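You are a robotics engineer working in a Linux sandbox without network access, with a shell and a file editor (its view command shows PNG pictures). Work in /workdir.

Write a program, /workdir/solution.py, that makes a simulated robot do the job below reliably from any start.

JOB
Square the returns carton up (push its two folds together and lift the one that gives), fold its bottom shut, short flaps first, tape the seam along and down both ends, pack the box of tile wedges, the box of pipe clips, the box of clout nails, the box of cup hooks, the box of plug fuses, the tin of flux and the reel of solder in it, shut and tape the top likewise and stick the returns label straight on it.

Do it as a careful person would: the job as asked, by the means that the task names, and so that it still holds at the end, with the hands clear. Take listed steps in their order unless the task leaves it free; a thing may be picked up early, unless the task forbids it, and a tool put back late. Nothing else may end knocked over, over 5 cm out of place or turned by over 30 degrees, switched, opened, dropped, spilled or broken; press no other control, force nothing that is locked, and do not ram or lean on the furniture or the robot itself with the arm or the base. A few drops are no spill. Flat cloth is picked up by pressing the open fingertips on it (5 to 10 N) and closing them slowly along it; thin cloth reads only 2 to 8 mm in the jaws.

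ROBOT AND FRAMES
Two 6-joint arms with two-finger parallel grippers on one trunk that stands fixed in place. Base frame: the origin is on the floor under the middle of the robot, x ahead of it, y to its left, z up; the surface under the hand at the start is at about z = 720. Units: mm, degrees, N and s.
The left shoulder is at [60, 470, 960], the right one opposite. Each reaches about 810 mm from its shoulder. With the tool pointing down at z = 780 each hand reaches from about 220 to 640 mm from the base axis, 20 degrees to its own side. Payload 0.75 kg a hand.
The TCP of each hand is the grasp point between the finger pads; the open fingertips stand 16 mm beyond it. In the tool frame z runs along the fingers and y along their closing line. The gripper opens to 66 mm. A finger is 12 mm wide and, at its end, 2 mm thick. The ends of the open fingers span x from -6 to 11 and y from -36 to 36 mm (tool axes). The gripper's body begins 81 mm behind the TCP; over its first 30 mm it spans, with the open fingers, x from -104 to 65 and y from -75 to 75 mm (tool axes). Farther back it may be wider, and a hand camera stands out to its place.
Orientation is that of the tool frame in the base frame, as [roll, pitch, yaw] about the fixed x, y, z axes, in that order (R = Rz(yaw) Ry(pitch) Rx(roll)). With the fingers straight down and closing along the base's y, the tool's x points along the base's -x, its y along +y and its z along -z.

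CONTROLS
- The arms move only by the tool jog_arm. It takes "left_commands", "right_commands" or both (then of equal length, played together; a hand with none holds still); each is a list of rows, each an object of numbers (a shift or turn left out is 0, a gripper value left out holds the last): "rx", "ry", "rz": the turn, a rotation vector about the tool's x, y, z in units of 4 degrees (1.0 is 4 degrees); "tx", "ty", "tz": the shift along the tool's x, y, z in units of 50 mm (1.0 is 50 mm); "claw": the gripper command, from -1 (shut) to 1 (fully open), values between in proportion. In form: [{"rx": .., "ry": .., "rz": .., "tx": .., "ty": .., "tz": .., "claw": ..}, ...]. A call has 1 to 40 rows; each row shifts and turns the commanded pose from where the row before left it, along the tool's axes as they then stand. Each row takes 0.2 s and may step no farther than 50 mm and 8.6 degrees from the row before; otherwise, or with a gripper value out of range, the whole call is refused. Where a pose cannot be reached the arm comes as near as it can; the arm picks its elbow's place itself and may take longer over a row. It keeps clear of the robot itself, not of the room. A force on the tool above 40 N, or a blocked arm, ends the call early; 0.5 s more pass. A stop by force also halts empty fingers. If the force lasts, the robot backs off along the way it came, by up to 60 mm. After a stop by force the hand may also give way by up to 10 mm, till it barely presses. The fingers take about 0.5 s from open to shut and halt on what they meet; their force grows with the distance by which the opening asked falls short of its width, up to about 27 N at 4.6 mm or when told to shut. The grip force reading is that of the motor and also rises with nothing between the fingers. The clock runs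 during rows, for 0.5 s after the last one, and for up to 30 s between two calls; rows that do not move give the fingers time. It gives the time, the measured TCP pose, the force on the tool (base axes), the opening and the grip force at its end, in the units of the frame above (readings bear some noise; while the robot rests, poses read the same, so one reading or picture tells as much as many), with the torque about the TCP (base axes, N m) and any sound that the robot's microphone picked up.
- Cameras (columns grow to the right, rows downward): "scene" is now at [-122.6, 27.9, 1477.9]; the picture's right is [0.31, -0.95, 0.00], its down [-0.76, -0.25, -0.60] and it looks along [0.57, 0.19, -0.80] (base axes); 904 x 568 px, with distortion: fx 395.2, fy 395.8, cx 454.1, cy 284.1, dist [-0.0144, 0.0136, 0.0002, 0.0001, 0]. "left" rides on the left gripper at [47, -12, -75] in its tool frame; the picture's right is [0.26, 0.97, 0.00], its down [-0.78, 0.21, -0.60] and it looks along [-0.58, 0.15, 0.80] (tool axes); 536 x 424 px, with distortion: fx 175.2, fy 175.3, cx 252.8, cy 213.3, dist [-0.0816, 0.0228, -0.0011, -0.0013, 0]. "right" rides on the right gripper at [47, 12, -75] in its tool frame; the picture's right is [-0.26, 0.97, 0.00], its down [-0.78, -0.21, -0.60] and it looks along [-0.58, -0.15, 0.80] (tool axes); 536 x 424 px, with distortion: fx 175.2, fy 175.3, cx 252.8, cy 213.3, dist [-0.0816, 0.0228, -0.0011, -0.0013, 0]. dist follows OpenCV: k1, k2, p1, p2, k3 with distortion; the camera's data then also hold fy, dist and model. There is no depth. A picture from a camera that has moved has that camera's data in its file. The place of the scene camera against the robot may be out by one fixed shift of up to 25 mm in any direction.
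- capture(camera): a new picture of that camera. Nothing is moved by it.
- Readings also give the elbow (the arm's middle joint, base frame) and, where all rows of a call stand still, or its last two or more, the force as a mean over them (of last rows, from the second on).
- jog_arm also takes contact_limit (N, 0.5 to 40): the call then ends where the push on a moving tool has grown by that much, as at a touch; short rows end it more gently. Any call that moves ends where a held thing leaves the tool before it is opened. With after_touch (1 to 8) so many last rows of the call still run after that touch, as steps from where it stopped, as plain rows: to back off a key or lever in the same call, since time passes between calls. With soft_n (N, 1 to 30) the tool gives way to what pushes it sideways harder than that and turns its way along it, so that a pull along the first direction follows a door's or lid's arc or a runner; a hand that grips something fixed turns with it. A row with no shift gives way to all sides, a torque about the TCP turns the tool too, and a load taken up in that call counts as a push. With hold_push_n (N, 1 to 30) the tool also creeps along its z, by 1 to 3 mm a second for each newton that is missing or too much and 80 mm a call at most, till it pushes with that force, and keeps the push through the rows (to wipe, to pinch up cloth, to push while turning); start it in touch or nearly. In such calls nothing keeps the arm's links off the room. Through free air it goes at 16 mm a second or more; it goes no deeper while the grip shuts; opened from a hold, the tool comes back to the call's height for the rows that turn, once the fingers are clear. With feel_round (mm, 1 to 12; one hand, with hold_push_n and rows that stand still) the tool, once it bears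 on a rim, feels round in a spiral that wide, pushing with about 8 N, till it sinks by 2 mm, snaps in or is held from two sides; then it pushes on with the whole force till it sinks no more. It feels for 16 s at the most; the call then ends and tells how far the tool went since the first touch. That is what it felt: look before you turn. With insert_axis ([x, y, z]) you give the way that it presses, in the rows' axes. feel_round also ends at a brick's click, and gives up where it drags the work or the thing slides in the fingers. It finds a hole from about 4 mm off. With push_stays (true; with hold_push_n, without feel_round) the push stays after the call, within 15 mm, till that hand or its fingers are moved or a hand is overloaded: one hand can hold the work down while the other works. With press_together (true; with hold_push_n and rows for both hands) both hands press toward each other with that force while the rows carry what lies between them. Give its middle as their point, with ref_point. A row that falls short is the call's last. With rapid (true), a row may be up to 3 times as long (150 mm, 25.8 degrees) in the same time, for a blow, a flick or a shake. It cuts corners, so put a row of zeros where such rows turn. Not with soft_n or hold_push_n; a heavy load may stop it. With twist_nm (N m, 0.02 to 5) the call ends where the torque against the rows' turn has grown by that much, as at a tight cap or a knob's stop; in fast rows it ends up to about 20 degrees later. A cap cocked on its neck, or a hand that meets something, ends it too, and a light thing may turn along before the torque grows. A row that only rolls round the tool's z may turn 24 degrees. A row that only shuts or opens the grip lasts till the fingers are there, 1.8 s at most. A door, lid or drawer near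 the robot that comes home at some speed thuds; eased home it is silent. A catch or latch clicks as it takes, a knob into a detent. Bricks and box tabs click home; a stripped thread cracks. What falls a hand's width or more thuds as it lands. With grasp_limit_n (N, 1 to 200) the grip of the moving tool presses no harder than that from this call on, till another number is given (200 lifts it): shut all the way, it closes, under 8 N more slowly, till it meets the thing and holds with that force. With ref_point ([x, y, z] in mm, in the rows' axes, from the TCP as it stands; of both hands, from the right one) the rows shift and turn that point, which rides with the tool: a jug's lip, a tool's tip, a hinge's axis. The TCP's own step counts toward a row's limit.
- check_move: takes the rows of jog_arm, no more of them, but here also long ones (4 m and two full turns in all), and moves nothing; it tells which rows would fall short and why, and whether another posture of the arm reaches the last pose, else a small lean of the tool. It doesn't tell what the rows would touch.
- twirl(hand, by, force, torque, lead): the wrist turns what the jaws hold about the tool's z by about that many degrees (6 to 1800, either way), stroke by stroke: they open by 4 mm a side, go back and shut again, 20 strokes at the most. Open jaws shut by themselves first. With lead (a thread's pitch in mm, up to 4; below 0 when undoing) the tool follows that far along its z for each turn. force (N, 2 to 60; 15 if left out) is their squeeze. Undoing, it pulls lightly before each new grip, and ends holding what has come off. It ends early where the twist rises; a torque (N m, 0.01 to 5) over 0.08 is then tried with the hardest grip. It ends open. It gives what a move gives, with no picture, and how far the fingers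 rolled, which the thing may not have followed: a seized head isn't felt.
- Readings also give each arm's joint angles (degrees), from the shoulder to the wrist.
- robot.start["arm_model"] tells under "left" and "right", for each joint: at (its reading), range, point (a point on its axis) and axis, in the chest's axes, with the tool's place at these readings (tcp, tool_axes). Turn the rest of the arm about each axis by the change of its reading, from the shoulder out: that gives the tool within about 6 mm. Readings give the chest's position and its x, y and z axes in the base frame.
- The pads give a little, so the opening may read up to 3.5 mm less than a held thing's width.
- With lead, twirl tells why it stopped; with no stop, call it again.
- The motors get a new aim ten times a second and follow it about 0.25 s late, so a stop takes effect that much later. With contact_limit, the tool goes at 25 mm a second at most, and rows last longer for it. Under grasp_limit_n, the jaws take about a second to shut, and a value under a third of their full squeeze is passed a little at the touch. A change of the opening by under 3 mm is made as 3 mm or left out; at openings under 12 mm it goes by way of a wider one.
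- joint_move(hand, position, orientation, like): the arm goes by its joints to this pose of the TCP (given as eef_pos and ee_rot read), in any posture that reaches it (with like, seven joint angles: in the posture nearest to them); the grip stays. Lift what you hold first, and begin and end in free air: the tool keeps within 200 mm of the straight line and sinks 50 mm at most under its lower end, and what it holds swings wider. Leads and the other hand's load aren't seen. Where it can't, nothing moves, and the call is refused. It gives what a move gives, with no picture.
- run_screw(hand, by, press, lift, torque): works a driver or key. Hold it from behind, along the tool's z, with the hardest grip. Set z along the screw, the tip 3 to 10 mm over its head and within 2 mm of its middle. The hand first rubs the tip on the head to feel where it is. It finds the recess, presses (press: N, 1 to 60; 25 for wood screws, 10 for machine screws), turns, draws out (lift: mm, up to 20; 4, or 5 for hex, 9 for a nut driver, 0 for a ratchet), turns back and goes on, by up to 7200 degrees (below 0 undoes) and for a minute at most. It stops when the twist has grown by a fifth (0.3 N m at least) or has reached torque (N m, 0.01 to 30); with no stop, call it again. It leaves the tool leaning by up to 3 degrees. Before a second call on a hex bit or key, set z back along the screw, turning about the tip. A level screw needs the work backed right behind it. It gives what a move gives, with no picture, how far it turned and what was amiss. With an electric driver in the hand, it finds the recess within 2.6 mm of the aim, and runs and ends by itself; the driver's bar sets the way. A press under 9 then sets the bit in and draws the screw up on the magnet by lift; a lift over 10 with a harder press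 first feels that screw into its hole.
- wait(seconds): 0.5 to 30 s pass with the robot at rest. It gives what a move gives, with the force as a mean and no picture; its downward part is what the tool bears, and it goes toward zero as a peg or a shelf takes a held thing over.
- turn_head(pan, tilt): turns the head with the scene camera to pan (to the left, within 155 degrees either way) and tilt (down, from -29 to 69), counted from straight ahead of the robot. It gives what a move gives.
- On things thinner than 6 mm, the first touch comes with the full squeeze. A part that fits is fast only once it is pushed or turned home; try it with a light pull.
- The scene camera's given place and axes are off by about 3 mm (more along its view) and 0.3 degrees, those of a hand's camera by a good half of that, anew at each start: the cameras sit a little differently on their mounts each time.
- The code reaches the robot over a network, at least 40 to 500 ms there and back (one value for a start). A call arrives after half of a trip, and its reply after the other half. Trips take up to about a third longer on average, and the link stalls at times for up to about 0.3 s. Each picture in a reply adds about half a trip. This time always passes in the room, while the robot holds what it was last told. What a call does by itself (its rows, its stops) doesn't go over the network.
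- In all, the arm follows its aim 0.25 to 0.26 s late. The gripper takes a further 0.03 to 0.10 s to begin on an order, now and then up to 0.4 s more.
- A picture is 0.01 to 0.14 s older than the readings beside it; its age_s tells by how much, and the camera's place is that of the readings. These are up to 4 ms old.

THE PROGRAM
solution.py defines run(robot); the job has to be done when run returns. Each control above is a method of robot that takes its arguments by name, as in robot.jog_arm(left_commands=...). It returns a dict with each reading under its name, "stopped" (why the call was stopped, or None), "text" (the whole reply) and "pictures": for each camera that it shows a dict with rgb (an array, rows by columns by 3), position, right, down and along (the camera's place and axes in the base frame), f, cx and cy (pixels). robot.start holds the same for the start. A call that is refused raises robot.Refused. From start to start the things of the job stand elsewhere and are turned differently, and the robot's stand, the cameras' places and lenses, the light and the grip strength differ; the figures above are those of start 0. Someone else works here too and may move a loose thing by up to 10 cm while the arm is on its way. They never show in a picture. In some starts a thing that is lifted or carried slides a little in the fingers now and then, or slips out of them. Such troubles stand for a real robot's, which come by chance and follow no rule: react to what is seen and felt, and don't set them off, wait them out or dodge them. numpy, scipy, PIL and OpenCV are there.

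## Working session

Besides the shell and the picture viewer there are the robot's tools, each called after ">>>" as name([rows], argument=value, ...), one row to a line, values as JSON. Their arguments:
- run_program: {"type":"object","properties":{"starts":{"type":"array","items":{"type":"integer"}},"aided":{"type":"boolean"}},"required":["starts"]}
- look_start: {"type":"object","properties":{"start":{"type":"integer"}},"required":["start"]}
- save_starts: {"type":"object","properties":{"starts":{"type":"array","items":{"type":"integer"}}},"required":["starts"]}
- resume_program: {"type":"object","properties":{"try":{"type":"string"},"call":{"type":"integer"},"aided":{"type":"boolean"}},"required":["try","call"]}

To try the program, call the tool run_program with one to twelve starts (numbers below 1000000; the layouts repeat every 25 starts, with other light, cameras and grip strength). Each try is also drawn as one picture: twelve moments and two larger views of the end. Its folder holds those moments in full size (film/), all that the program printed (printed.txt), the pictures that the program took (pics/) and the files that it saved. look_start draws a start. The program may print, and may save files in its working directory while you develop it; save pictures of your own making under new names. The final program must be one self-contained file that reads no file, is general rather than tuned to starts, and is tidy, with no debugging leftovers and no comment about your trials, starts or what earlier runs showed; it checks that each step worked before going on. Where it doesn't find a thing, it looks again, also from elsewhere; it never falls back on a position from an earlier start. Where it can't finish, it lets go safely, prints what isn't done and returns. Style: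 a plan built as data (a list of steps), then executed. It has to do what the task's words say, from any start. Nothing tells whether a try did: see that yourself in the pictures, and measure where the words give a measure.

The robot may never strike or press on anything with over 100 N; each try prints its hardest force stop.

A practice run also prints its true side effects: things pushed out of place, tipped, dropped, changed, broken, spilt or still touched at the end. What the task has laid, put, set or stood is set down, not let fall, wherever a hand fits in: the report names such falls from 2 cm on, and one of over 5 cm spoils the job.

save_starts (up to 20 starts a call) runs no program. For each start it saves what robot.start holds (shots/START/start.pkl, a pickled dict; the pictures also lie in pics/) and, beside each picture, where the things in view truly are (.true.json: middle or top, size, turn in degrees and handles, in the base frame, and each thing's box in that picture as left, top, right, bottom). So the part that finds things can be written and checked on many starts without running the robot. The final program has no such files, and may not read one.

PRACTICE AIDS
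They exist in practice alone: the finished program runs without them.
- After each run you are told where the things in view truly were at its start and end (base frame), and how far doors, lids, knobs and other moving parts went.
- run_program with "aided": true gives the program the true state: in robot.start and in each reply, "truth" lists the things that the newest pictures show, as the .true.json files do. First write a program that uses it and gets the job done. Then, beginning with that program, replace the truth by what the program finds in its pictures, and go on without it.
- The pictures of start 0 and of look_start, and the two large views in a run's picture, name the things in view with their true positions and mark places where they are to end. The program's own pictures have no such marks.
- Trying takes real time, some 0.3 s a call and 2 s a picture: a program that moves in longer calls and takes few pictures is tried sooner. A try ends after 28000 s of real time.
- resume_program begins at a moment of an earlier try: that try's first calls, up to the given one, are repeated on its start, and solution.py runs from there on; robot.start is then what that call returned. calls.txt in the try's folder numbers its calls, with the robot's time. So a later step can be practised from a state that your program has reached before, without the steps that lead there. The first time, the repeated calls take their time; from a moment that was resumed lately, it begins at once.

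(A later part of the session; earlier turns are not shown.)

```bash
cd /workdir; cat src/x1.py; cat src/e34.py | tail -40
```

```text
def standing(b,which='bottom'):
    cs=[];ys=[]
    for n,d in(('front',87),('back',87),('left',122),('right',122)):
        t=b.T.get(f'returns carton {n} {which} flap')
        if t and t['seen']==b.n:
            a=vec(*t['axis']); inward=np.cross(a,Z); cs.append(vec(*t['pivot'])+inward*d); ys.append(heading(a)+(90 if d>100 else 0))
    if not cs: return None
    c=np.mean(cs,0); y=ys[0]+np.mean(wrap(np.array(ys)-ys[0],180))
    return Pose(vec(c[0],c[1],TABLE),rot_z(wrap(y-b.seam,180)+b.seam))
def update(b,C):
    b.see(); C.pose=standing(b,'bottom' if C.top>150 else 'top') or C.pose; b.say('      C',I_(C.pose.p),'%.1f'%heading(C.pose.R[:,0]))
def family(*ranges):
    return np.array(list(itertools.product(*ranges)),float)
def pushes(C,flap,folds,r,F,leans,sides,rolls=(0,180)):
    H=C.hinge(flap); avoid=C.blocks(but=[flap]); tags=family(leans,sides,rolls)
    R=np.array([H.R@rot_x(sd)@rot_y(lean)@DOWN@rot_z(roll) for lean,sd,roll in tags]); cost=np.abs(tags[:,1])/100
    st=[Station(tips_at(C.flap(flap,0)@(g,0,r),R),SHUT,NO_PUSH,avoid+[C.flap_block(flap,0)],(),cost) for g in(40,20)]
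    return st+[Station(tips_at(C.flap(flap,a)@(4,0,r),R),SHUT,-F(a)*C.flap(flap,a).R[:,0],avoid,[C.flap_block(flap,a)],cost) for a in folds],tags
def free(knots): return [Knot(k.q,k.opening) for k in knots]
ROLLER=vec(235.3,-33.5,0)
def hold(beta): return tips_at((60,0,-22),rot_y(-beta)@DOWN)
HOLD=hold(36)
GUN=np.array([[u,0,0,17] for u in range(-50,80,20)]+[[133+29*cos_sin(a)[0],25+29*cos_sin(a)[1],0,25] for a in range(0,360,30)]+[[u,-15,w,12] for u in(190,205) for w in(-17,0,17)]+[[235,-33,w,12] for w in(-17,0,17)],float)
GUNLOAD=Load(np.column_stack([HOLD.local(GUN[:,:3]),GUN[:,3]]),4.5,HOLD.local((130,10,0)),HOLD.local(ROLLER),HOLD.R.T@Z)
def gun_R(e,roll=0,yaw=0):
    c,s=cos_sin(e); u=-(X*c+Z*s); v=-X*s+Z*c
    return rot_z(yaw)@rot_x(roll)@np.column_stack([u,v,np.cross(u,v)])
def roller_at(C,x,z,es,F=(0,0),dev=(0,),like=None,y=0):
    tags=family(es,dev,dev); R=np.array([gun_R(*t) for t in tags])
    cost=(np.abs(tags[:,1])+np.abs(tags[:,2]))/6+(np.abs(tags[:,0]-like)/20 if like else 0)
    return Station(C.pose@Pose(vec(x,y,z)-R@ROLLER,R)@HOLD,SHUT,C.pose.R@vec(F[0],0,F[1]),(),[C.hull()],cost),tags
def straddle(C,x,F=14):
    tags=family((30,40,50,60),(0,-10,-20,-30),(0,180)); R=np.array([C.pose.R@rot_z(az)@rot_y(lean)@DOWN@rot_z(roll) for lean,az,roll in tags])
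    return [Station(tips_at(C.pose@(x,0,C.top+h),R),OPEN,-f*Z,(),C.walls(),np.abs(tags[:,1])/60) for h,f in((75,0),(44,2),(20,F),(3,F))]
def aside(C,x,y,F=14):
    tags=family((30,45,60),(-30,-60,-90,-120),(0,180)); R=np.array([C.pose.R@rot_z(az)@rot_y(lean)@DOWN@rot_z(roll) for lean,az,roll in tags])
    return [Station(tips_at(C.pose@(x,y,C.top+h),R),SHUT,-f*Z,(),C.walls(),np.abs(tags[:,0]-50)/40+np.abs(tags[:,1]+90)/60) for h,f in((40,0),(8,0),(3,F))]
def gunsay(b,C):
    t=next((t for n,t in b.T.items() if 'gun' in n),None); G=b.right.pose@HOLD.inverse()
    if t and t['seen']==b.n: b.say('      gun h err',I_(C.pose.R.T@(vec(*t['handles'][0])-G.p)),'roller',I_(C.pose.local(G@ROLLER)))
def tape_path(C):
    T=C.top; D=(-8,-4,0,4,8); up=range(80,96,5); dn=(22,26,30,34,38); st=[]
    st+=[roller_at(C,-136-g,T-62,up,(F,0),like=88) for g,F in((25,0),(8,0),(0,6))]
    st+=[roller_at(C,-136,T-h,up,(6,0),like=85) for h in(45,30,15,5)]
    st+=[roller_at(C,-124-12*cos_sin(a)[0],T+12*cos_sin(a)[1],range(70,91,5),(3*cos_sin(a)[0],-3*cos_sin(a)[1]),like=80) for a in(0,30,60,90)]
    st+=[roller_at(C,x,T+12,range(22,86,4),(0,-7),D) for x in range(-114,115,12)]
    st+=[roller_at(C,x,T+z,dn,F,like=28) for x,z,F in((130,12,(2,-5)),(148,10,(3,-1)),(150,-5,(2,-2)),(140,-15,(0,-2)),(138,-20,(-5,-2)),(138,-45,(-5,-2)),(138,-65,(-5,-2)))]
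    st+=[roller_at(C,126+max(12,24.5*cos_sin(e)[1]-11*cos_sin(e)[0])+g,T-65,(e,),(-5*(g==0),0)) for e,g in((42,0),(50,0),(58,0),(58,30))]
    return [s for s,t in st],[t for s,t in st]
AWAY=vec(-90,-30,100,0,60,0)
def goods(b,but=''):
    return [Block(Pose(vec(*t['centre']),rot_z(t['yaw'])),vec(*t['size'])/2) for n,t in b.T.items() if (' of ' in n) and n!=but and 'goal' not in n]
def flip_stations(C,D,side,way,F=12,zc=105,obst=()):
    s=1 if (C.pose.R[1,1]>0)==(side=='left') else -1
    tags=family(range(-40,41,10),(0,180)); Rl=np.array([rot_x(s*p)@frame(-s*Y,y=X)@rot_z(roll) for p,roll in tags])
    A=C.pose.shifted(zc*Z); E=Pose(D.p+(C.top-zc)*Z,D.R); H=215
    def st(B,gap,f):
        hull=block(B,(-124,-89,-zc),(124,89,C.top-zc))
        return Station(B@tips_at((0,s*(89+gap),0),Rl),OPEN,-s*f*B.R[:,1],list(obst)+FURNITURE[:1],[hull],np.abs(tags[:,0])/60)
    out=[st(A,35,0),st(A,10,0),st(A,0,F),st(A.shifted(40*Z),0,F),st(A.shifted(80*Z),0,F)]
    for a in range(0,181,15):
        B=A.toward(E,a/180); out.append(st(Pose(vec(B.p[0],B.p[1],TABLE+H),B.R@rot_y(way*a)),0,F))
    E=Pose(E.p,E.R@rot_y(180))
    return out+[st(E.shifted(h*Z),0,F) for h in(90,50,15,-2)]+[st(E,10,0),st(E,35,0)],tags
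def fold(b,C,flaps,A,r,F,leans,sides,hold=30):
    P=b.plan_both(*[pushes(C,f,A,r,F,leans,sides,(0,90,180,270))[0] for f in flaps],turn=15); b.say([(round(p.cost,1),round(p.room)) for p in P.values()])
    for s in SIDES: b.approach(P[s],[C.hull()]+goods(b))
    b.follow(6,**{s:P[s].knots[1:] for s in SIDES})
    for _ in range(hold//30): b.call('wait',seconds=30)
    update(b,C)
    b.follow(12,**{s:free(P[s].knots[::-1]) for s in SIDES}); update(b,C)
UPRIGHT=frame(-Z,x=X); LEANS=range(-10,46,5)
def ware(b,n):
    t=b.T[n]; return Pose(vec(*t['centre'][:2],t['centre'][2]-t['size'][2]/2),rot_z(t['yaw'])),vec(*t['size']),not n.startswith('box')
def pick_st(b,n,blocks):
    W,S,rnd=ware(b,n); tags=family(LEANS,range(0,360,15) if rnd else (0,180)); h=max(S[2]-20,9)
    R=np.array([W.R@rot_z(y)@rot_y(l)@UPRIGHT for l,y in tags])
    return [Station(tips_at(W@(0,0,h+u),R),min(S[1]+16,66),NO_PUSH,blocks+goods(b,n),(),np.abs(tags[:,0])/100) for u in(90,45,20,0)],tags
def place_st(b,n,C,path,y,z,only=None):
    W,S,rnd=ware(b,n); tags=family(LEANS if only is None else [only],range(-24,25,4),range(-20,21,10) if rnd else (-4,0,4)); h=max(S[2]-20,9)
    R=np.array([C.pose.R@rot_z(yw)@rot_x(t)@rot_y(l)@UPRIGHT for l,t,yw in tags]); t=np.radians(np.abs(tags[:,1])); up=(h*np.cos(t)+S[1]/2*np.sin(t))[:,None]*Z
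    return [Station(tips_at(C.pose@(x,y,z+u)+up,R),S[1]+6,NO_PUSH,C.blocks(),(),np.abs(tags[:,1])/60+np.abs(tags[:,2])/100) for i,(x,u) in enumerate(path)],tags
def only(st,i): return [s._replace(poses=Pose(s.poses.p[i:i+1],s.poses.R[i:i+1]),cost=0.0) for s in st]
def ware_load(S,tool,W):
    pts=np.array(list(itertools.product((-1,0,1),(-1,1),(0,1))))*(S/(2,2,1)-(10,10,20))+(0,0,10)
    return Load(np.column_stack([tool.local(W@pts),np.full(len(pts),12)]),1.5,TIP*Z,TIP*Z,None)
def pack(b,n,C,x0,x1,y,z):
    path=[(x0,205-z),(x0,150-z),(x0,100-z),(x0,30),(x0,5),(x1,4),(x1,0),(x1,28)]; best=None
    ps,pt=pick_st(b,n,C.blocks()); qs,qt=place_st(b,n,C,path,y,z)
    for side in SIDES:
        a=b.rate(side,ps).reshape(len(LEANS),-1); c=b.rate(side,qs).reshape(len(LEANS),-1); tot=a.min(1)+c.min(1); i=tot.argmin()
        if np.isfinite(tot[i]) and(best is None or tot[i]<best[0]): best=(tot[i],side,i*a.shape[1]+a[i].argmin(),i*c.shape[1]+c[i].argmin())
    if best is None: b.say('cannot pack',n); return False
    _,side,i,j=best; arm=b.arms[side]; blocks=[C.hull()]+goods(b); W,S,rnd=ware(b,n)
    b.travel(other(side),PARK[other(side)],blocks)
    p=b.plan(side,only(ps,i)); q=b.plan(side,only(qs,j)); b.say(n,side,pt[i],qt[j],round(p.room),round(q.room))
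    b.approach(p,blocks); b.follow(12,**{side:p.knots[1:]}); f0=b.call('wait',seconds=0.5) and arm.force; b.grip(**{side:SHUT})
    arm.load=ware_load(S,arm.goal,W); b.follow(12,**{side:[Knot(k.q) for k in p.knots[-2::-1]]})
    b.travel(side,q.knots[0].q,[C.hull()]+goods(b,n)); b.follow(10,**{side:[Knot(k.q) for k in q.knots[1:-1]]}); b.see(side,False); b.say('     ',I_(C.pose.local(b.T[n]['centre'])),b.T[n]['tilt'])
    arm.load=NO_LOAD; b.grip(**{side:S[1]+8}); b.follow(12,**{side:[Knot(k.q) for k in q.knots[-1:]+q.knots[2::-1]]})
    b.see(side,False); update(b,C); b.say('     ',*[(m.split()[-1],I_(C.pose.local(t['centre'])),t['tilt']) for m,t in b.T.items() if ' of ' in m and norm(C.pose.local(t['centre'])[:2])<130]); return True
def transfer(b,n,C,to,yaw):
    ps,pt=pick_st(b,n,C.blocks()); side='left'; arm=b.arms[side]; blocks=[C.hull()]+goods(b); W,S,rnd=ware(b,n)
    b.travel(other(side),PARK[other(side)],blocks)
    p=b.plan(side,ps); b.say(n,pt[p.picks[0]],round(p.room)); b.approach(p,blocks); b.follow(12,**{side:p.knots[1:]}); b.grip(**{side:SHUT})
    arm.load=ware_load(S,arm.goal,W); G=W.inverse()@arm.goal; b.follow(12,**{side:[Knot(k.q) for k in p.knots[-2::-1]]})
    q=b.plan(side,[Station(stack([Pose(vec(*to,TABLE+u),rot_z(yaw+a))@G for a in(0,180)]),SHUT,NO_PUSH,goods(b,n)) for u in(70,30,0)])
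    b.approach(q,[C.hull()]+goods(b,n)); b.follow(10,**{side:q.knots[1:]}); arm.load=NO_LOAD; b.grip(**{side:66}); b.follow(15,**{side:[Knot(k.q) for k in q.knots[-2::-1]]}); b.see(side,False); b.say(b.T[n])
PARK={s:min(postures(s,Pose(vec(300,400*SIGN[s],1000),DOWN)),key=lambda q:abs(q[3])) for s in SIDES}
def carry(b,C,D,F=14,lift=12):
    def sts(side):
        s=1 if (C.pose.R[1,1]>0)==(side=='left') else -1; tags=family(range(-50,51,10),(0,180)); Rl=np.array([rot_x(s*p)@frame(-s*Y,y=X)@rot_z(roll) for p,roll in tags])
        st=lambda B,gap,f,h=0:Station(B.shifted(h*Z)@tips_at((0,s*(89+gap),75),Rl),OPEN,-s*f*B.R[:,1],goods(b)+FURNITURE[:1],[block(B,(-124,-89,0),(124,89,190))],np.abs(tags[:,0])/60)
        return [st(C.pose,30,0),st(C.pose,10,0),st(C.pose,0,F),st(C.pose,0,F,lift),st(D,0,F,lift),st(D,0,F,-2),st(D,10,0),st(D,30,0)]
    P=b.plan_both(sts('left'),sts('right'))
    for s in SIDES: b.approach(P[s],[C.hull()]+goods(b))
    b.follow(8,4,**{s:P[s].knots[1:] for s in SIDES}); C.pose=D; update(b,C)
def push2(C,flap,folds,r,F,leans,sides,at=0,down=0,later=(),rolls=(0,90,180,270)):
    H=C.hinge(flap); avoid=C.blocks(but=[flap]); tags=family(leans,sides,rolls)
    R=np.array([H.R@rot_x(sd)@rot_y(lean)@DOWN@rot_z(roll) for lean,sd,roll in tags]); cost=np.abs(tags[:,1])/100
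    st=[Station(tips_at(C.flap(flap,0)@(g,at,r),R),SHUT,NO_PUSH,avoid+[C.flap_block(flap,0)],(),cost) for g in(40,20)]
    return st+[Station(tips_at(C.flap(flap,a)@(4,at,r),R),SHUT,-F(a)*(C.flap(flap,a).R@vec(1,0,down*(a<50))),avoid+list(later)*(a==folds[-1]),[C.flap_block(flap,a)],cost) for a in folds],tags
CAM={s:Pose(vec(47,-12*SIGN[s],-75),frame(vec(-.58,.15*SIGN[s],.8),x=vec(.26*SIGN[s],.97,0))) for s in SIDES}
def peek(b,side,at,fr,blocks,tol=25):
    d=unit(vec(*at)-vec(*fr)); Rs=[frame(d,x=X+.01)@rot_z(r)@rot_y(a) for r in range(0,360,15) for a in(-5,15,35,55,65,75)]
    P=[Pose(vec(*fr)-R@CAM[side].p,R) for R in Rs]
    p=b.plan(side,[Station(stack(P),OPEN,NO_PUSH,blocks+FURNITURE)]); b.approach(p,blocks); b.see(side,False)
FEED=block(Pose(vec(641,-395,TABLE),np.eye(3)),(-59,-60,0),(59,60,75))
    b.follow(8,4,**{s:P[s].knots[1:] for s in SIDES}); C.pose=D; update(b,C)
def push2(C,flap,folds,r,F,leans,sides,at=0,down=0,later=(),rolls=(0,90,180,270)):
    H=C.hinge(flap); avoid=C.blocks(but=[flap]); tags=family(leans,sides,rolls)
    R=np.array([H.R@rot_x(sd)@rot_y(lean)@DOWN@rot_z(roll) for lean,sd,roll in tags]); cost=np.abs(tags[:,1])/100
    st=[Station(tips_at(C.flap(flap,0)@(g,at,r),R),SHUT,NO_PUSH,avoid+[C.flap_block(flap,0)],(),cost) for g in(40,20)]
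    return st+[Station(tips_at(C.flap(flap,a)@(4,at,r),R),SHUT,-F(a)*(C.flap(flap,a).R@vec(1,0,down*(a<50))),avoid+list(later)*(a==folds[-1]),[C.flap_block(flap,a)],cost) for a in folds],tags
CAM={s:Pose(vec(47,-12*SIGN[s],-75),frame(vec(-.58,.15*SIGN[s],.8),x=vec(.26*SIGN[s],.97,0))) for s in SIDES}
def peek(b,side,at,fr,blocks,tol=25):
    d=unit(vec(*at)-vec(*fr)); Rs=[frame(d,x=X+.01)@rot_z(r)@rot_y(a) for r in range(0,360,15) for a in(-5,15,35,55,65,75)]
    P=[Pose(vec(*fr)-R@CAM[side].p,R) for R in Rs]
    p=b.plan(side,[Station(stack(P),OPEN,NO_PUSH,blocks+FURNITURE)]); b.approach(p,blocks); b.see(side,False)
FEED=block(Pose(vec(641,-395,TABLE),np.eye(3)),(-59,-60,0),(59,60,75))
SURVEY=np.array([[25,-10,145,70,45,15],[-5,-15,150,100,30,-110],[55,25,120,75,-65,-45],[30,-10,130,160,35,40],[35,40,55,165,-85,150],[20,0,100,50,55,140],[70,10,125,-80,80,120],[65,10,130,-80,40,0],[70,20,115,-60,95,-40],[40,15,60,-5,95,10],[10,45,70,85,90,-30],[5,-5,110,-50,35,-60]],float)
REST=vec(0,-20,112,0,88,0)
def view(b,c):
    b.see(c,False); return View(b,c,b.pic)
def experiment(b):
    b.T={}; low=[block(WORLD,(175,-900,700),(900,900,815)),block(WORLD,(690,-600,700),(900,600,1020))]
    b.call('turn_head',pan=-5,tilt=52)
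    for s in SIDES: b.travel(s,REST,low)
    V=[view(b,'scene')]
    for s in SIDES:
        for q in SURVEY: b.travel(s,q,low); V.append(view(b,s))
        b.travel(s,REST,low)
    t=time.process_time(); M=find_matches(V); n=calibrate(b,V,M); b.say('cal',n,len(M),round(time.process_time()-t),*[np.round(x,1) for x in getcal(b)])
    b.say('lag',*[np.round(a.lag.T[:,1:5],2).tolist() for a in b.arms.values()]); b.see(); T=dict(b.T)
    for n,t in T.items():
        if not n.startswith(('box of','tin of','reel of')): continue
        st,tags=pick_st(b,n,[]); st=[s._replace(avoid=()) for s in st[:1]]; side=min(SIDES,key=lambda s:b.rate(s,st).min())
        try:
            b.travel(other(side),REST,low); p=b.plan(side,st); b.approach(p,goods(b)+low[1:]); b.see(side,False)
        except OutOfReach as e: b.say(n,e)
    b.travel('left',REST,low[1:]); g=T['red tape gun']; G0=Pose(vec(*g['handles'][0]),rot_z(g['yaw'])); L=T['returns label']; L=Pose(vec(*L['centre']),rot_z(L['yaw']+90))
    R=np.array([L.R@frame(rot_y(28)@X,x=s*Y) for s in(1,-1)])
    for st in(Station(stack([(G0@hold(34)).shifted(70*Z)]),50),Station(tips_at(L@(-100,0,60),R),24)):
        try: p=b.plan('right',[st]); b.approach(p,[block(WORLD,(175,-900,700),(900,900,780)),block(L,(-60,-60,-75),(90,60,0))]+low[1:]); b.see('right',False)
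        except Trouble as e: b.say(e)
    b.travel('right',REST,low[1:]); b.see()
    for n,t in b.T.items():
        if n in T and 'centre' in t and norm(vec(*t['centre'])-T[n]['centre'])>3: b.say('MOVED',n,T[n]['centre'],t['centre'])
```

```bash
cd /workdir; for e in e12 e13 e14; do echo "## $e"; cat src/$e.py; done; for e in e20 e23 e26 e28 e29 e33; do echo "## $e"; diff <(cat src/x1.py) src/$e.py | grep '^>' | cut -c3- | awk '/^def experiment/{p=1} p'; done
```

```text
## e12
def carton(b):
    t=b.T['returns carton']; return Pose(vec(*t['centre'][:2],TABLE),rot_z(t['yaw']+90))
def stop(K,th,F=0,gap=0,up=0,pitch=0):
    c,s=cos_sin(th); d=np.interp(th,(30,65,92),(-3,6,28)); tilt=np.interp(th,(60,92),(26,45))
    p=vec(0,120-max(d,0)*c+2+4*s*(th>30)+gap,4+d*s+up) if th>30 else vec(0,122+gap,1+up)
    return Way(tips_at(K@p,K.R@rot_x(-tilt)@rot_y(-pitch)@DOWN),SHUT,K.R@vec(0,-F,-2*(th<30 and F>0)))
def vee(K,th,Fy=0,Fz=0,gap=0,up=0,pitch=0,tau=20):
    c,s=cos_sin(th); top=11+170*s; lap=min(66*cos_sin(tau)[1],top-1)
    y=-120-170*c-3.5*s+lap*min(c/s,cos_sin(tau+5)[1]/cos_sin(tau+5)[0])*min(1,th/9)**2
    R=K.R@rot_x(tau)@rot_y(-pitch)@DOWN
    return Way(tips_at(K@(0,y-gap,top-lap+up)+33*R[:,1],R),OPEN,K.R@vec(0,Fy,-Fz))
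def experiment(b):
    b.jump('left',Pose(vec(330,350,950),DOWN)); b.jump('right',Pose(vec(330,-450,950),DOWN))
    b.call('turn_head',pan=-10,tilt=50); b.grip(left=SHUT); b.see()
    b.T.setdefault('returns carton',dict(centre=[390,-75,722],yaw=-90,seen=0))
    K=carton(b); b.move(left=stop(K,2,0,10,60),right=vee(K,2,0,0,10,60))
    b.move(step=10,left=[stop(K,2,0,8,12),stop(K,2,0,8,1)],right=[vee(K,2,0,0,8,12),vee(K,2,0,0,8,1)])
    b.move(step=5,left=[stop(K,2),stop(K,2,22)],right=[vee(K,2),vee(K,2,22,1)])
    b.move(step=4,left=[stop(K,2,22)],right=[vee(K,4,22,0,0,5),vee(K,9,22,0,0,8)]); b.see()
    f=lambda t:max(4,3/cos_sin(t)[1]); g=lambda t:np.interp(t,(10,50,80,92,110),(1,2,3,8,8))
    for ths in((12,15,20,25,30,40,50),(60,70,80,86,92)):
        b.move(step=10,turn=3,left=[stop(K,t,f(t)*(t<85)) for t in ths],right=[vee(K,t,f(t),g(t),pitch=t/6) for t in ths]); b.see()
    b.move(step=15,left=[stop(K,92,0,25,30),stop(K,92,0,120,150)]); b.see()
    b.move(left=Pose(vec(330,350,950),DOWN))
    for hold in(10,0):
        b.move(step=10,right=[vee(K,t,2,7,pitch=15) for t in(92,100,110,120,127,133)]); b.see()
        if hold: b.call('wait',seconds=hold); b.see()
        b.move(step=10,right=[vee(K,t,1,4,pitch=15) for t in(127,120,110,100,90,80)]+[vee(K,t,0,0,5,5,pitch=15) for t in(70,60)]); b.see()
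## e13
def carton(b):
    t=b.T['returns carton']; return Pose(vec(*t['centre'][:2],TABLE),rot_z(t['yaw']+90))
def stop(K,th,F=0,gap=0,up=0,pitch=0):
    c,s=cos_sin(th); d=np.interp(th,(30,65,92),(-3,6,28)); tilt=np.interp(th,(60,92),(26,45))
    p=vec(0,120-max(d,0)*c+2+4*s*(th>30)+gap,4+d*s+up) if th>30 else vec(0,122+gap,1+up)
    return Way(tips_at(K@p,K.R@rot_x(-tilt)@rot_y(-pitch)@DOWN),SHUT,K.R@vec(0,-F,-2*(th<30 and F>0)))
def vee(K,th,Fy=0,Fz=0,gap=0,up=0,pitch=0,tau=20):
    c,s=cos_sin(th); top=11+170*s; lap=min(66*cos_sin(tau)[1],top-1)
    y=-120-170*c-3.5*s+lap*min(c/s,cos_sin(tau+5)[1]/cos_sin(tau+5)[0])*min(1,th/9)**2
    R=K.R@rot_x(tau)@rot_y(-pitch)@DOWN
    return Way(tips_at(K@(0,y-gap,top-lap+up)+33*R[:,1],R),OPEN,K.R@vec(0,Fy,-Fz))

def parts(b):
    for n,t in b.T.items():
        if t['seen']==b.n and 'flap' in n: b.say('     ',n[15:],I_(t['pivot']),t['axis'],t['now'])
def experiment(b):
    K=carton(b)
    b.move(step=10,right=[vee(K,t,1,4,pitch=15) for t in(127,120,110,100,90)]+[vee(K,90,0,0,0,5,pitch=15),vee(K,90,0,0,40,25,pitch=15),vee(K,90,0,0,80,60,pitch=15)]); b.see()
    b.call('wait',seconds=5); b.see()
    K=carton(b); th=180-b.T['returns carton back wall']['now']; y=-170*cos_sin(th)[0]
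    def P(x,z,p,yaw=0,dy=0): return tips_at(K@(rot_z(yaw)@vec(x,y,z)+dy*Y),K.R@rot_z(yaw)@frame(rot_y(p)@X,x=-Y))
    b.jump('right',P(-170,260,15)); b.move(right=P(-165,180,15)); b.see('right'); b.move(step=10,right=P(-107,172,15)); b.see('right'); b.grip(right=SHUT); b.see()
    h=lambda a:244*cos_sin(a)[1]+176*cos_sin(a)[0]
    b.move(step=15,right=[P(-107+194*a/90,h(a)+12,15+a*60/90,0,-a) for a in(10,20,30,45)]); b.see(); parts(b)
    b.move(step=15,right=[P(-107+194*a/90,315,15+a*60/90,-(a-45),-a) for a in(60,75,90)]); b.see(); parts(b)
    b.move(step=15,right=[P(87,315,75,a,-90) for a in(-60,-90)]); b.see(); parts(b)
## e14
def carton(b):
    t=b.T['returns carton']; return Pose(vec(*t['centre'][:2],TABLE),rot_z(t['yaw']+90))
def stop(K,th,F=0,gap=0,up=0,pitch=0):
    c,s=cos_sin(th); d=np.interp(th,(30,65,92),(-3,6,28)); tilt=np.interp(th,(60,92),(26,45))
    p=vec(0,120-max(d,0)*c+2+4*s*(th>30)+gap,4+d*s+up) if th>30 else vec(0,122+gap,1+up)
    return Way(tips_at(K@p,K.R@rot_x(-tilt)@rot_y(-pitch)@DOWN),SHUT,K.R@vec(0,-F,-2*(th<30 and F>0)))
def vee(K,th,Fy=0,Fz=0,gap=0,up=0,pitch=0,tau=20):
    c,s=cos_sin(th); top=11+170*s; lap=min(66*cos_sin(tau)[1],top-1)
    y=-120-170*c-3.5*s+lap*min(c/s,cos_sin(tau+5)[1]/cos_sin(tau+5)[0])*min(1,th/9)**2
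    R=K.R@rot_x(tau)@rot_y(-pitch)@DOWN
    return Way(tips_at(K@(0,y-gap,top-lap+up)+33*R[:,1],R),OPEN,K.R@vec(0,Fy,-Fz))

def parts(b):
    for n,t in b.T.items():
        if t['seen']==b.n and 'flap' in n: b.say('     ',n[15:],I_(t['pivot']),t['axis'],t['now'])

def standing(b):
    T={n[15:]:t for n,t in b.T.items() if t['seen']==b.n and 'bottom flap' in n}
    for n,d in(('front',87),('back',-87),('left',122),('right',-122)):
        t=T.get(n+' bottom flap')
        if t:
            a=vec(*t['axis'])*b.up; inward=np.cross(Z,a)*-1; c=vec(*t['pivot'])+inward*abs(d)
            yaw=heading(a)+(90 if abs(d)>100 else 0); return Pose(vec(c[0],c[1],TABLE),rot_z(wrap(yaw,180)))
def push(C,side,end,al,r=40,gap=0,F=0,lean=30,off=20,half=122,H=184):
    c,s=cos_sin(al); n=vec(end*c,0,s); p=vec(end*(half-r*s),-SIGN[side]*off,H+r*c)+n*(4+gap)
    z=rot_x(-SIGN[side]*lean)@rot_y(end*3)@-Z
    return Way(tips_at(C@p,C.R@frame(z,x=SIGN[side]*Y)),SHUT,C.R@(-n*F))
def experiment(b):
    b.up=1
    R=frame(-Z,x=-X)@rot_y(0)
    R=rot_y(-3.4)@rot_z(-90)@frame(-Z,x=-Y)
    b.move(step=15,right=tips_at((350,-167,1020),R)); b.see(); parts(b)
    b.move(step=8,right=Way(tips_at((350,-167,964),R),None,vec(0,0,-2))); b.see(); parts(b)
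    b.grip(right=30); b.move(right=tips_at((350,-167,1050),R)); b.see(); parts(b)
    C=Pose(vec(350,-80,TABLE),np.eye(3))
    try: C=standing(b) or C
    except Exception as e: b.say(e)
    b.say(C.p,heading(C.R[:,0]))
    P=lambda al,**k:dict(left=[push(C,'left',-1,a,**k) for a in al],right=[push(C,'right',1,a,**k) for a in al])
    b.move(right=tips_at((420,-250,1080),R))
    for h,e in(('left',-1),('right',1)): b.jump(h,push(C,h,e,0,gap=35).pose.shifted(45*Z))
    b.move(**P([0],gap=35)); b.move(step=8,**P([0],gap=16)); b.see()
    for al in((0,15,30),(45,60),(75,90)): b.move(step=6,**P(al,F=3)); b.see()
    b.move(step=8,**P((75,60,45,30,15,0))); b.move(**P([0],gap=30)); b.see()
## e20
def experiment(b):
    b.seam=160
    R=lambda a:rot_z(a)@rot_y(-3.4)@rot_z(-90)@frame(-Z,x=-Y)
    b.move(step=15,right=tips_at((390,-167,1020),R(0))); b.move(step=15,right=tips_at((320,-132,1005),R(-20)))
    b.move(step=8,right=Way(tips_at((320,-132,964),R(-20)),None,vec(0,0,-2)))
    b.grip(right=30); b.move(right=tips_at((318,-140,1040),R(-20)))
    C=Carton(Pose(vec(350,-50,TABLE),rot_z(160)),189); update(b,C)
    fold(b,C,(0,180),(0,15,30,45,60,75,90,105,120,135),50,lambda a:np.interp(a,(0,15,90,135),(1,8,7,5)),range(-20,41,10),range(-40,41,10))
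    C.folds.update({0:90,180:90})
    fold(b,C,(-90,90),(0,15,30,45,60,75,90),55,lambda a:np.interp(a,(0,15,90),(1,9,9)),range(-10,51,10),range(-50,51,10))
    C.folds.update({90:53,-90:53})
    G0=Pose(vec(332,-548,749),rot_z(5)); P=G0@hold(34)
    b.travel('right',b.right.options(P.shifted(50*Z))[1],[C.hull()]); b.grip(right=50)
    hull=C.hull(); C.folds.update({90:90,-90:90}); st,tags=tape_path(C); p=b.plan('right',st,turn=11,beside=[None],load=GUNLOAD)
    b.right.load=GUNLOAD; room=b.swept('right',p.knots[:16]); b.right.load=NO_LOAD
    l=b.plan('left',straddle(C,95),beside=[None,None,None,room]); b.say(l.picks,l.room); b.approach(l,[hull]); b.follow(8,left=l.knots[1:]); update(b,C)
    b.move(step=15,right=P); b.grip(right=SHUT); b.right.load=GUNLOAD
    b.move(step=12,right=P.shifted(50*Z)); b.follow(20,3,right=[Knot(b.right.options(G0.shifted(240*Z)@HOLD)[0])])
    st,tags=tape_path(C); p=b.plan('right',st,turn=11,beside=[None])
    gaps=[gap_between(b.balls('right',k.q),b.swept('left')) for k in p.knots]; b.say(I_(gaps)); b.say(*[I_(t[i]) for t,i in zip(tags,p.picks)])
    b.approach(p,[C.hull()]); b.see(); gunsay(b,C)
    for i,j in((1,3),(3,7),(7,11),(11,16)): b.follow(5,3,right=p.knots[i:j]); b.see(); gunsay(b,C)
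    b.move(left=b.left.goal); b.move(left=b.left.goal.shifted(40*Z)); b.move(left=Way(b.left.goal.shifted(10*Z+C.pose.R@vec(30,-70,0)),SHUT)); update(b,C)
    l=b.plan('left',aside(C,-20,-68),beside=[b.swept('right',p.knots[15:])]); b.approach(l,[C.hull()]); b.follow(8,left=l.knots[1:])
    b.say(I_([gap_between(b.balls('right',k.q),b.swept('left')) for k in p.knots[16:]]))
    for i,j in((16,31),(31,35),(35,37),(37,40)): b.follow(6,3,right=p.knots[i:j]); b.see(); gunsay(b,C)
    for e in(40,50,60,70,80):
        c,s=cos_sin(e); x=124+max(12,24.5*s-11*c)
        b.move(5,3,right=Way(C.pose@Pose(vec(x,0,C.top-70)-gun_R(e)@ROLLER,gun_R(e))@HOLD,None,C.pose.R@vec(-5,0,0))); b.see(); gunsay(b,C)
## e23
def experiment(b):
    b.seam=160
    C=Carton(Pose(vec(358,-61,TABLE),rot_z(157.9)),189); C.folds.update({0:90,180:90,90:90,-90:90}); T=C.top
    G0=Pose(vec(332,-548,749),rot_z(5)); P=G0@hold(36)
    p=b.plan('right',[Station(stack([P.shifted(h*Z)]),SHUT) for h in(70,30,10,0)]); b.say(p.room,I_(p.knots[0].q))
    b.approach(p,[C.hull()]); b.see(); b.follow(6,right=p.knots[1:]); b.right.load=NO_LOAD; b.move(right=P); b.see(); b.grip(right=50); b.move(10,right=P.ahead(-60)); b.see()
    b.say([t for n,t in b.T.items() if 'gun' in n])
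    best=[]
    for way in(1,-1):
        try:
            sl,tags=flip_stations(C,C.pose,'left',way,obst=goods(b)); sr,_=flip_stations(C,C.pose,'right',way,obst=goods(b))
            P=b.plan_both(sl,sr,turn=26); b.say(way,[(p.cost,p.room,' '.join(I_(tags[i]) for i in p.picks)) for p in P.values()]); best.append((sum(p.cost for p in P.values()),way,P))
        except OutOfReach as e: b.say(way,e)
    P=min(best)[2]
    for i,j in((1,3),(3,6),(6,9),(9,12),(12,15),(15,18),(18,21),(21,22),(22,24)):
        b.follow(10,4,**{s:P[s].knots[i:j] for s in SIDES}); b.see()
    C.top=106; update(b,C)
## e26
def experiment(b):
    b.seam=160
    C=Carton(Pose(vec(368,-63,TABLE),rot_z(157.6)),105)
    for s in SIDES: b.move(**{s:b.arms[s].goal.ahead(-20).shifted(100*Z)})
    transfer(b,'box of pipe clips',C,(255,205),0); b.T['box of pipe clips'].update(centre=[255,205,737],yaw=0) if b.T['box of pipe clips']['centre'][1]<150 else 0
    carry(b,C,Pose(vec(345,-25,TABLE),rot_z(160)))
    pack(b,'box of clout nails',C,-45,-55,38,8)
    pack(b,'box of tile wedges',C,-45,-55,-38,8)
    pack(b,'box of cup hooks',C,32,10,38,8)
    pack(b,'box of pipe clips',C,32,8,-38,8)
    pack(b,'box of plug fuses',C,-40,-55,32,40)
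    pack(b,'tin of flux',C,0,0,32,36)
    pack(b,'reel of solder',C,0,0,-32,42)
## e28
def experiment(b):
    b.seam=152
    C=Carton(Pose(vec(344,-29,TABLE),rot_z(160.5)),105); Fs=lambda a:np.interp(a,(0,15,90,135),(1,8,6,5)); Fl=lambda r:(lambda a:np.interp(a,(0,15,90),(1,9,9))*55/r)
    carry(b,C,Pose(vec(410,-55,TABLE),rot_z(152)),lift=0)
    for s in SIDES: b.move(**{s:b.arms[s].goal.ahead(-20).shifted(60*Z)})
    A=(0,15,30,45,60,75,90)
    l,lt=push2(C,0,A+(105,120,137),50,Fs,range(-20,61,10),range(-60,61,10))
    r,rt=push2(C,180,A+(95,96,97),50,lambda a:np.interp(a,(0,15,80,97),(1,8,6,3)),range(10,61,10),range(-60,61,10),at=-35,later=[C.flap_block(-90,a) for a in range(15,91,15)])
    P=b.plan_both(l,r,turn=15); b.say([(round(p.cost,1),round(p.room)) for p in P.values()],rt[P['right'].picks[-1]])
    for s in SIDES: b.approach(P[s],[C.hull()])
    b.follow(6,**{s:P[s].knots[1:] for s in SIDES}); b.call('wait',seconds=25); update(b,C)
    b.follow(12,left=free(P['left'].knots[::-1])); update(b,C); C.folds.update({0:90,180:90})
    l,lt=push2(C,-90,A,70,Fl(70),range(0,61,10),range(-50,51,10),at=0,down=0.6,later=[C.flap_block(90,a) for a in range(15,91,15)])
    L=b.plan('left',l,turn=15); b.say(L.cost,L.room,lt[L.picks[-1]]); b.approach(L,[C.hull()])
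    b.follow(6,left=L.knots[1:]); update(b,C)
    C.folds[-90]=90
    b.move(right=b.right.goal); b.move(10,right=b.right.goal.shifted(25*Z)); b.move(10,right=b.right.goal.shifted(45*Z+C.pose.R@vec(-10,15,0)))
    r,rt=push2(C,90,A,60,Fl(60),range(0,61,10),range(-50,51,10),at=0,down=0.3)
    R=b.plan('right',r,turn=15); b.say(R.cost,R.room,rt[R.picks[-1]]); b.approach(R,[C.hull()]); b.follow(6,right=R.knots[1:]); update(b,C)
    b.call('wait',seconds=25); b.follow(12,left=free(L.knots[::-1]),right=free(R.knots[::-1])); update(b,C)
    C.folds.update({90:53,-90:53})
    G0=Pose(vec(332,-548,749),rot_z(5)); P=G0@hold(34)
    b.travel('right',b.right.options(P.shifted(50*Z))[1],[C.hull()]); b.grip(right=50); b.see('right')
    hull=C.hull(); C.folds.update({90:90,-90:90}); st,tags=tape_path(C); p=b.plan('right',st,turn=11,beside=[None],load=GUNLOAD)
    b.right.load=GUNLOAD; room=b.swept('right',p.knots[:16]); b.right.load=NO_LOAD
    l=b.plan('left',straddle(C,95),beside=[None,None,None,room]); b.say(l.picks,l.room); b.approach(l,[hull]); b.follow(8,left=l.knots[1:]); update(b,C)
    b.move(step=15,right=P); b.grip(right=SHUT); b.right.load=GUNLOAD
    b.move(step=12,right=P.shifted(50*Z)); b.follow(20,3,right=[Knot(b.right.options(G0.shifted(240*Z)@HOLD)[0])])
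    st,tags=tape_path(C); p=b.plan('right',st,turn=11,beside=[None])
    gaps=[gap_between(b.balls('right',k.q),b.swept('left')) for k in p.knots]; b.say(I_(gaps)); b.say(*[I_(t[i]) for t,i in zip(tags,p.picks)])
    b.approach(p,[C.hull()]); b.see(); gunsay(b,C)
    for i,j in((1,3),(3,7),(7,11),(11,16)): b.follow(5,3,right=p.knots[i:j]); b.see(); gunsay(b,C)
    b.move(left=b.left.goal); b.move(left=b.left.goal.shifted(40*Z)); b.move(left=Way(b.left.goal.shifted(10*Z+C.pose.R@vec(30,-70,0)),SHUT)); update(b,C)
    l=b.plan('left',aside(C,-20,-68),beside=[b.swept('right',p.knots[15:])]); b.approach(l,[C.hull()]); b.follow(8,left=l.knots[1:])
    for i,j in((16,31),(31,35),(35,38),(38,41),(41,42)): b.follow(6,3,right=p.knots[i:j]); b.see(); gunsay(b,C)
    b.follow(12,left=free(l.knots[::-1])); b.travel('left',PARK['left'],[C.hull()]); update(b,C)
    P=G0@hold(36); p=b.plan('right',[Station(stack([P.shifted(h*Z)]),SHUT) for h in(70,30,10,0)])
    b.approach(p,[C.hull()]); b.follow(6,right=p.knots[1:]); b.right.load=NO_LOAD; b.move(right=P); b.grip(right=50); b.move(10,right=P.ahead(-60)); b.see()
    LB=Pose(vec(615,-395,795),rot_z(0))
    for off,R in(((-170,0,60),frame(rot_y(45)@X,y=Y)),((-120,60,120),frame(rot_z(-30)@rot_y(70)@X,y=Y))):
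        for RR in (R,R@rot_z(180)):
          try:
            p=b.plan('right',[Station(stack([tips_at(LB@off,RR)]),OPEN)]); b.approach(p,[C.hull()]); b.see('right'); break
          except OutOfReach as e: b.say(e)
## e29
def experiment(b):
    b.seam=152
    C=Carton(Pose(vec(406,-55,TABLE),rot_z(153.3)),105); C.folds=dict.fromkeys(C.folds,90); B=[C.hull(),FEED,block(WORLD,(760,-300,700),(900,200,1000))]
    for side,at,fr in(('right',(-124,0,60),(-230,40,170)),('left',(124,0,60),(215,-30,190))):
        try: peek(b,side,C.pose@at,C.pose@fr,B)
        except OutOfReach as e: b.say(e)
    b.travel('right',PARK['right'],B); peek(b,'left',(560,-395,800),(440,-110,950),B)
    L=Pose(vec(615,-395,795),rot_z(0))
    R=stack([turned(frame(rot_y(28)@X,x=s*Y)) for s in(1,-1)]).R
    p=b.plan('right',[Station(tips_at(L@(-57+d,0,0),R),24,NO_PUSH,B[:1]) for d in(-40,-10,14)]); b.say(I_(p.knots[-1].q),p.picks)
    b.approach(p,B); b.see('right'); b.follow(6,right=p.knots[1:]); b.see('right'); b.see('left'); b.grip(right=SHUT); b.see('left'); b.see('right')
    P=b.right.goal
    for d in((0,0,10),(0,0,25),(-10,0,50),(-20,0,90),(-60,0,120)):
        b.move(5,right=P.shifted(vec(*d))); b.see('left'); b.say(b.T['returns label'])
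    b.see('right'); b.see()
## e33
def experiment(b):
    b.seam=152
    C=Carton(Pose(vec(406,-55,TABLE),rot_z(153.3)),105); C.folds=dict.fromkeys(C.folds,90); T=C.top; B=[C.hull(),FEED,block(WORLD,(760,-300,700),(900,200,1000))]
    def lab(c='scene'):
        b.see(c,False); t=b.T['returns label']; b.say('      label',t['seen'],I_(C.pose.local(t['centre'])),t['yaw']-153.3+270,t['tilt'],t['foot_top_z'])
    def at(x,h,t,op=SHUT): return Station(stack([tips_at(C.pose@(x,42,T+h),C.pose.R@frame(rot_y(-t)@-X,x=s*Y)) for s in(1,-1)]),op,NO_PUSH,(),[C.hull()])
    peek(b,'left',C.pose@(0,42,T+10),C.pose@(-30,-150,T+70),B)
    st=[at(27,90,20),at(27,60,20)]+[at(-57+98*cos_sin(a)[0],3+98*cos_sin(a)[1],t) for a,t in((30,20),(22,20),(15,22),(8,25),(2,28))]+[at(41,10,28,12),at(55,10,28,12),at(75,14,28,12),at(85,40,28,12)]
    p=b.plan('right',st); b.say(p.picks,p.room,I_(p.knots[0].q),I_(p.knots[6].q))
    b.right.load=Load(np.array([[x,y,z,12] for x in(-28,0,28) for y in(-15,15) for z in(40,75,105)],float),0.05,TIP*Z,TIP*Z,None)
    b.approach(p,B); b.right.load=NO_LOAD; lab('left'); b.see('right',False)
    for k in p.knots[1:]: b.follow(5,right=[k]); lab('left')
    R=np.array([C.pose.R@rot_z(a)@rot_y(l)@DOWN for a in range(0,360,30) for l in(0,15,30)])
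    st=[Station(tips_at(C.pose@(x,42,T+h),R),SHUT,-f*Z,(),[C.hull()]) for x,h,f in((-45,30,0),(-45,5,0),(-45,0,8),(0,0,8),(50,0,8),(50,5,0),(50,40,0))]
    p=b.plan('right',st); b.approach(p,B)
    for i,j in((1,3),(3,5),(5,7)): b.follow(6,right=p.knots[i:j]); lab('left')
    b.travel('right',PARK['right'],B); lab('left'); lab()
```

View /workdir/start0/pics/000_scene.png

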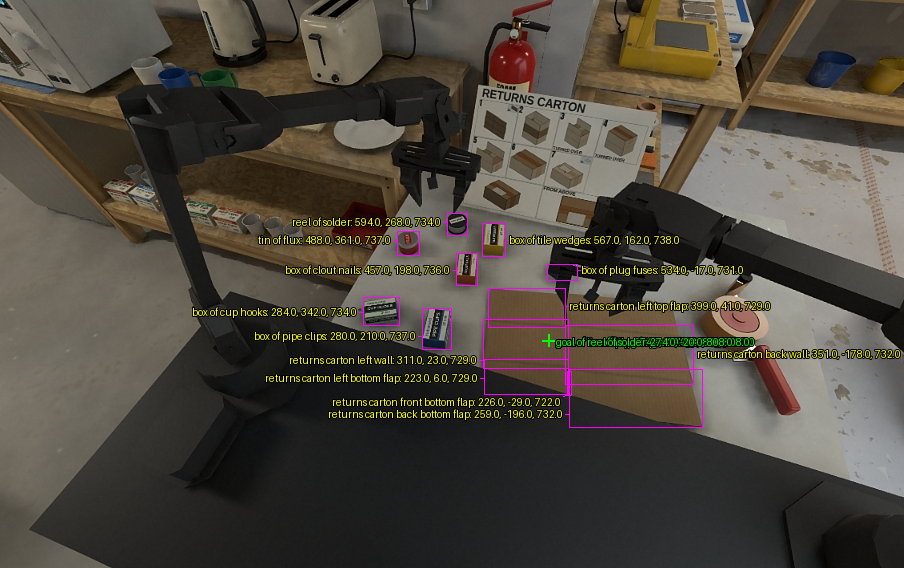

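```bash
cd /workdir; ls w; for f in lay surv dry2 lib; do echo "## $f"; cat w/$f.py; done
```

```text
all0.jpg
all18.jpg
all9.jpg
b.sh
ba.py
boxfit.py
caldesign.py
caldesign2.py
caltest.py
cloud.pk
cm.py
col.py
dry
dry.py
dry2.py
ends.py
feat.py
jfit.py
kp.py
lay.py
lg.sh
lib.py
m.jpg
m.png
m1.jpg
mont.py
s1.txt
s2.txt
sag.py
sag2.py
sites.py
sites2.py
sites3.py
slots.py
surv.py
t1.py
t2.py
t3.py
t4.py
t5.py
trail.py
vis.py
z.py
## lay
exec(open('/workdir/w/lib.py').read())
import json
def truth(s):
    T={}
    for c in('left','right','scene'):
        for t in json.load(open(f'/workdir/shots/{s}/pics/000_{c}.true.json'))['things']: T[t['name']]=t
    return T
if __name__=='__main__':
  ims=[]; k=0.25
  for s in range(25):
    T=truth(s); im=np.full((int(700*k),int(1100*k),3),255,np.uint8)
    px=lambda P:np.round(np.column_stack([(500-P[:,1])*k,(800-P[:,0])*k])).astype(np.int32)
    def rect(c,yaw,x0,x1,y0,y1,col): cv2.fillPoly(im,[px(Pose(vec(*c),rot_z(yaw))@[(x0,y0,0),(x1,y0,0),(x1,y1,0),(x0,y1,0)])],col)
    for x in(175,400,600): cv2.polylines(im,[px(np.array([[x,550],[x,-700]]))],0,(220,220,220))
    for y in(200,0,-200,-400): cv2.polylines(im,[px(np.array([[100,y],[800,y]]))],0,(220,220,220) if y else (150,150,150))
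    for n,t in T.items():
        if n=='returns carton': rect(t['centre'],t['yaw'],-120,290,-135,135,(90,150,200))
    for n,t in T.items():
        if n.split()[0] in('box','tin','reel'): a,b=t['size'][:2]; rect(t['centre'],t['yaw'],-a/2,a/2,-b/2,b/2,(200,60,0))
        if n=='returns label': rect(t['centre'],t['yaw'],-60,60,-57,80,(60,60,60))
        if 'gun' in n: rect(t['handles'][0],t['yaw'],-60,240,-15,15,(0,0,220)); rect(t['handles'][0],t['yaw'],80,200,-40,79,(0,0,220))
    for y in(470,-470): cv2.circle(im,tuple(px(np.array([[60,y]]))[0]),int(590*k),(0,160,0))
    cv2.putText(im,str(s),(2,14),0,0.5,(0,0,0),1); cv2.rectangle(im,(0,0),(im.shape[1]-1,im.shape[0]-1),0); ims.append(im)
  cv2.imwrite('/workdir/w/m.png',np.vstack([np.hstack(ims[i:i+5]) for i in range(0,25,5)]))
## surv
exec(open('/workdir/w/lib.py').read())
import time
GOODS={'box of tile wedges':box_parts((75,50,36),'yellow'),'box of pipe clips':box_parts((75,48,34),'blue'),'box of clout nails':box_parts((70,45,32),'orange'),'box of cup hooks':box_parts((70,45,28),'green'),'box of plug fuses':box_parts((60,40,22),'purple'),'tin of flux':tin_parts((52,52,34),'red'),'reel of solder':reel_parts((52,52,28),'dark')}
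RUNS=[d for d in sorted(glob.glob('/workdir/runs/05[03]_*')) if len(glob.glob(d+'/*scene.pkl'))>2]
def survey(d):
    g=fakerig(); V=getviews(g,d); SS=[v for v in V if v.camera=='scene']; T={}
    for v in V[::-1]: T.update(v.truth)
    x=pickle.load(open(glob.glob(f'{d}/c{SS[1].n:03d}*')[0],'rb'))['cal']; g.left.zero,g.left.base,g.left.mount,g.right.zero,g.right.base,g.right.mount,g.head_shift,g.head_mount=x
    for v in V: v.place()
    for c in('scene','left','right'): g.whites[c]=table_colour([v for v in V if v.camera==c and v.n<SS[1].n])
    return g,[v for v in V if v.n<SS[1].n],SS[1],[v for v in V if v.n>SS[1].n and v.camera!='scene'],T
def tp(T,n):
    t=T[n]
    return on_table(*t['handles'][0][:2],t['yaw']) if 'gun' in n else on_table(*t['centre'][:2],t['yaw']+90*n.startswith('returns'))
def err(F,P,per=180): return '%d,%d,%d'%(*np.round(F.pose.p-P.p)[:2],round(wrap(yaw_of(F.pose)-yaw_of(P),per)))
def show(v,parts,pose,radius,px=200):
    pts=pose@np.concatenate([p.points for p in parts]); c=(pts.min(0)+pts.max(0))/2; P=Patch(v,c,radius,px); span=(px-1)/2/P.scale; t=np.linspace(-span,span,px)[:,None]*100
    im=sample(v.rgb,v.project(grid(P.pose@(100*Z),t*P.pose.R[:,0],t*P.pose.R[:,1])),cv2.INTER_CUBIC)[:,:,::-1]; im=(255*(im/255.)**.7).astype(np.uint8); im[P.samples.seen==0]//=np.array([1,1,3],np.uint8)
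    L=P.draw(parts,pose).reshape(px,px); e=(L!=np.roll(L,1,0))|(L!=np.roll(L,1,1)); im[e]=im[e]//2+np.array([0,127,0],np.uint8); cv2.putText(im,f'{v.n}{v.camera[0]}',(3,14),0,0.4,(0,255,255),1); return im
def evid(v,parts,pose,radius,px=200):
    pts=pose@np.concatenate([p.points for p in parts]); c=(pts.min(0)+pts.max(0))/2; P=Patch(v,c,radius,px); L=P.draw(parts,pose); e=P.maps[L,np.arange(len(L))].reshape(px,px)
    return (255*np.dstack([0*e,np.maximum(e,0),np.maximum(-e,0)])).astype(np.uint8)
## dry2
# dry run against a perfect kinematic robot
import os,pickle,numpy as np,base64
os.makedirs('/workdir/w/dry',exist_ok=True); src=open('/workdir/solution.py').read(); os.chdir('/workdir/w/dry')
if os.path.exists('rec.pk'): os.remove('rec.pk')
G={'__name__':'sol'}; exec(src,G); g=type('g',(),G)
S=pickle.load(open('/workdir/shots/7/start.pkl','rb'))
class Fake:
    class Refused(Exception): pass
    def __init__(s):
        s.start=S; s.st={k:v for k,v in S.items() if k!='pictures'}
        s.P={h:G['Pose'](np.array(S[h+'_eef_pos']),G['from_euler'](S[h+'_ee_rot'])) for h in('left','right')}
        if G['RESUME']:
            st=pickle.loads(base64.b64decode(G['RESUME'])); s.st=dict(st['last']); s.P={h:G['Pose'](*st['arms'][h]['sent'][1]) for h in s.P}
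        s.st={k:v for k,v in s.st.items() if 'out of reach' not in k}
    def put(s,h,P,like=None):
        q0=np.delete(like or s.st[h+'_joint angles'],2); q=min(G['postures'](h,P),key=lambda x:np.abs(x-q0).sum())
        s.P[h]=P; s.st=dict(s.st,**{h+'_eef_pos':list(P.p),h+'_ee_rot':G['to_euler'](P.R),h+'_joint angles':list(np.insert(q,2,0))},stopped=None,text='')
    def jog_arm(s,**k):
        for h in('left','right'):
            for r in k.get(h+'_commands') or []:
                t=50*np.array([r.get(a,0) for a in('tx','ty','tz')]); v=4*np.array([r.get(a,0) for a in('rx','ry','rz')]); s.put(h,s.P[h]@G['Pose'](t,G['from_rotvec'](v)))
        return s.st
    def joint_move(s,hand,position,orientation,like=None): s.put(hand,G['Pose'](np.array(position),G['from_euler'](orientation)),like); return s.st
    def capture(s,camera): return {'pictures':{camera:{}},'truth':[]}
    def __getattr__(s,n): return lambda **k:s.st
G['run'](Fake()); t=open('log.txt').read()
print('\n'.join(t.split('\n')[-16:]) if 'Traceback' in t or 'File' in t or 'TROUBLE' in t else 'dry ok')
## lib
import glob,pickle,sys,os
for f in sorted(glob.glob('/workdir/src/[a-z]_*.py')): exec(open(f).read())
np.set_printoptions(linewidth=200,suppress=True,precision=2)
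def rundir(run): return run if isinstance(run,str) else sorted(glob.glob(f'/workdir/runs/{int(run):03d}_*'))[-1]
def recs(run):
    f=open(rundir(run)+'/rec.pk','rb')
    while True:
        try: yield pickle.load(f)
        except EOFError: return
class _R: pass
def fakerig(start=None):
    r=_R(); r.start=start or pickle.load(open('/workdir/shots/7/start.pkl','rb')); return Rig(r)
def getview(rig,f):
    x=pickle.load(open(f,'rb'))
    for a in rig.arms.values(): a.read(x['read'])
    if 'cal' in x and not getattr(rig,'own',0): rig.left.zero,rig.left.base,rig.left.mount,rig.right.zero,rig.right.base,rig.right.mount,rig.head_shift,rig.head_mount=x['cal']
    v=View(rig,f[:-4].split('_')[-1],x['pic']); v.truth={t['name']:t for t in x['truth'] or []}; v.n=int(os.path.basename(f)[1:].split('_')[0]); v.read=x['read']; return v
def getviews(rig,run,pat='*'): return [getview(rig,f) for f in sorted(glob.glob(f'{rundir(run)}/c{pat}.pkl'))]
def tile(ims,cols,f='/workdir/w/m.jpg'):
    H=max(i.shape[0] for i in ims); W=max(i.shape[1] for i in ims); ims=[cv2.copyMakeBorder(i,0,H-i.shape[0],0,W-i.shape[1],0) for i in ims]
    while len(ims)%cols: ims.append(ims[0]*0)
    im=np.vstack([np.hstack(ims[i:i+cols]) for i in range(0,len(ims),cols)]); cv2.imwrite(f,im); print(im.shape)
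```

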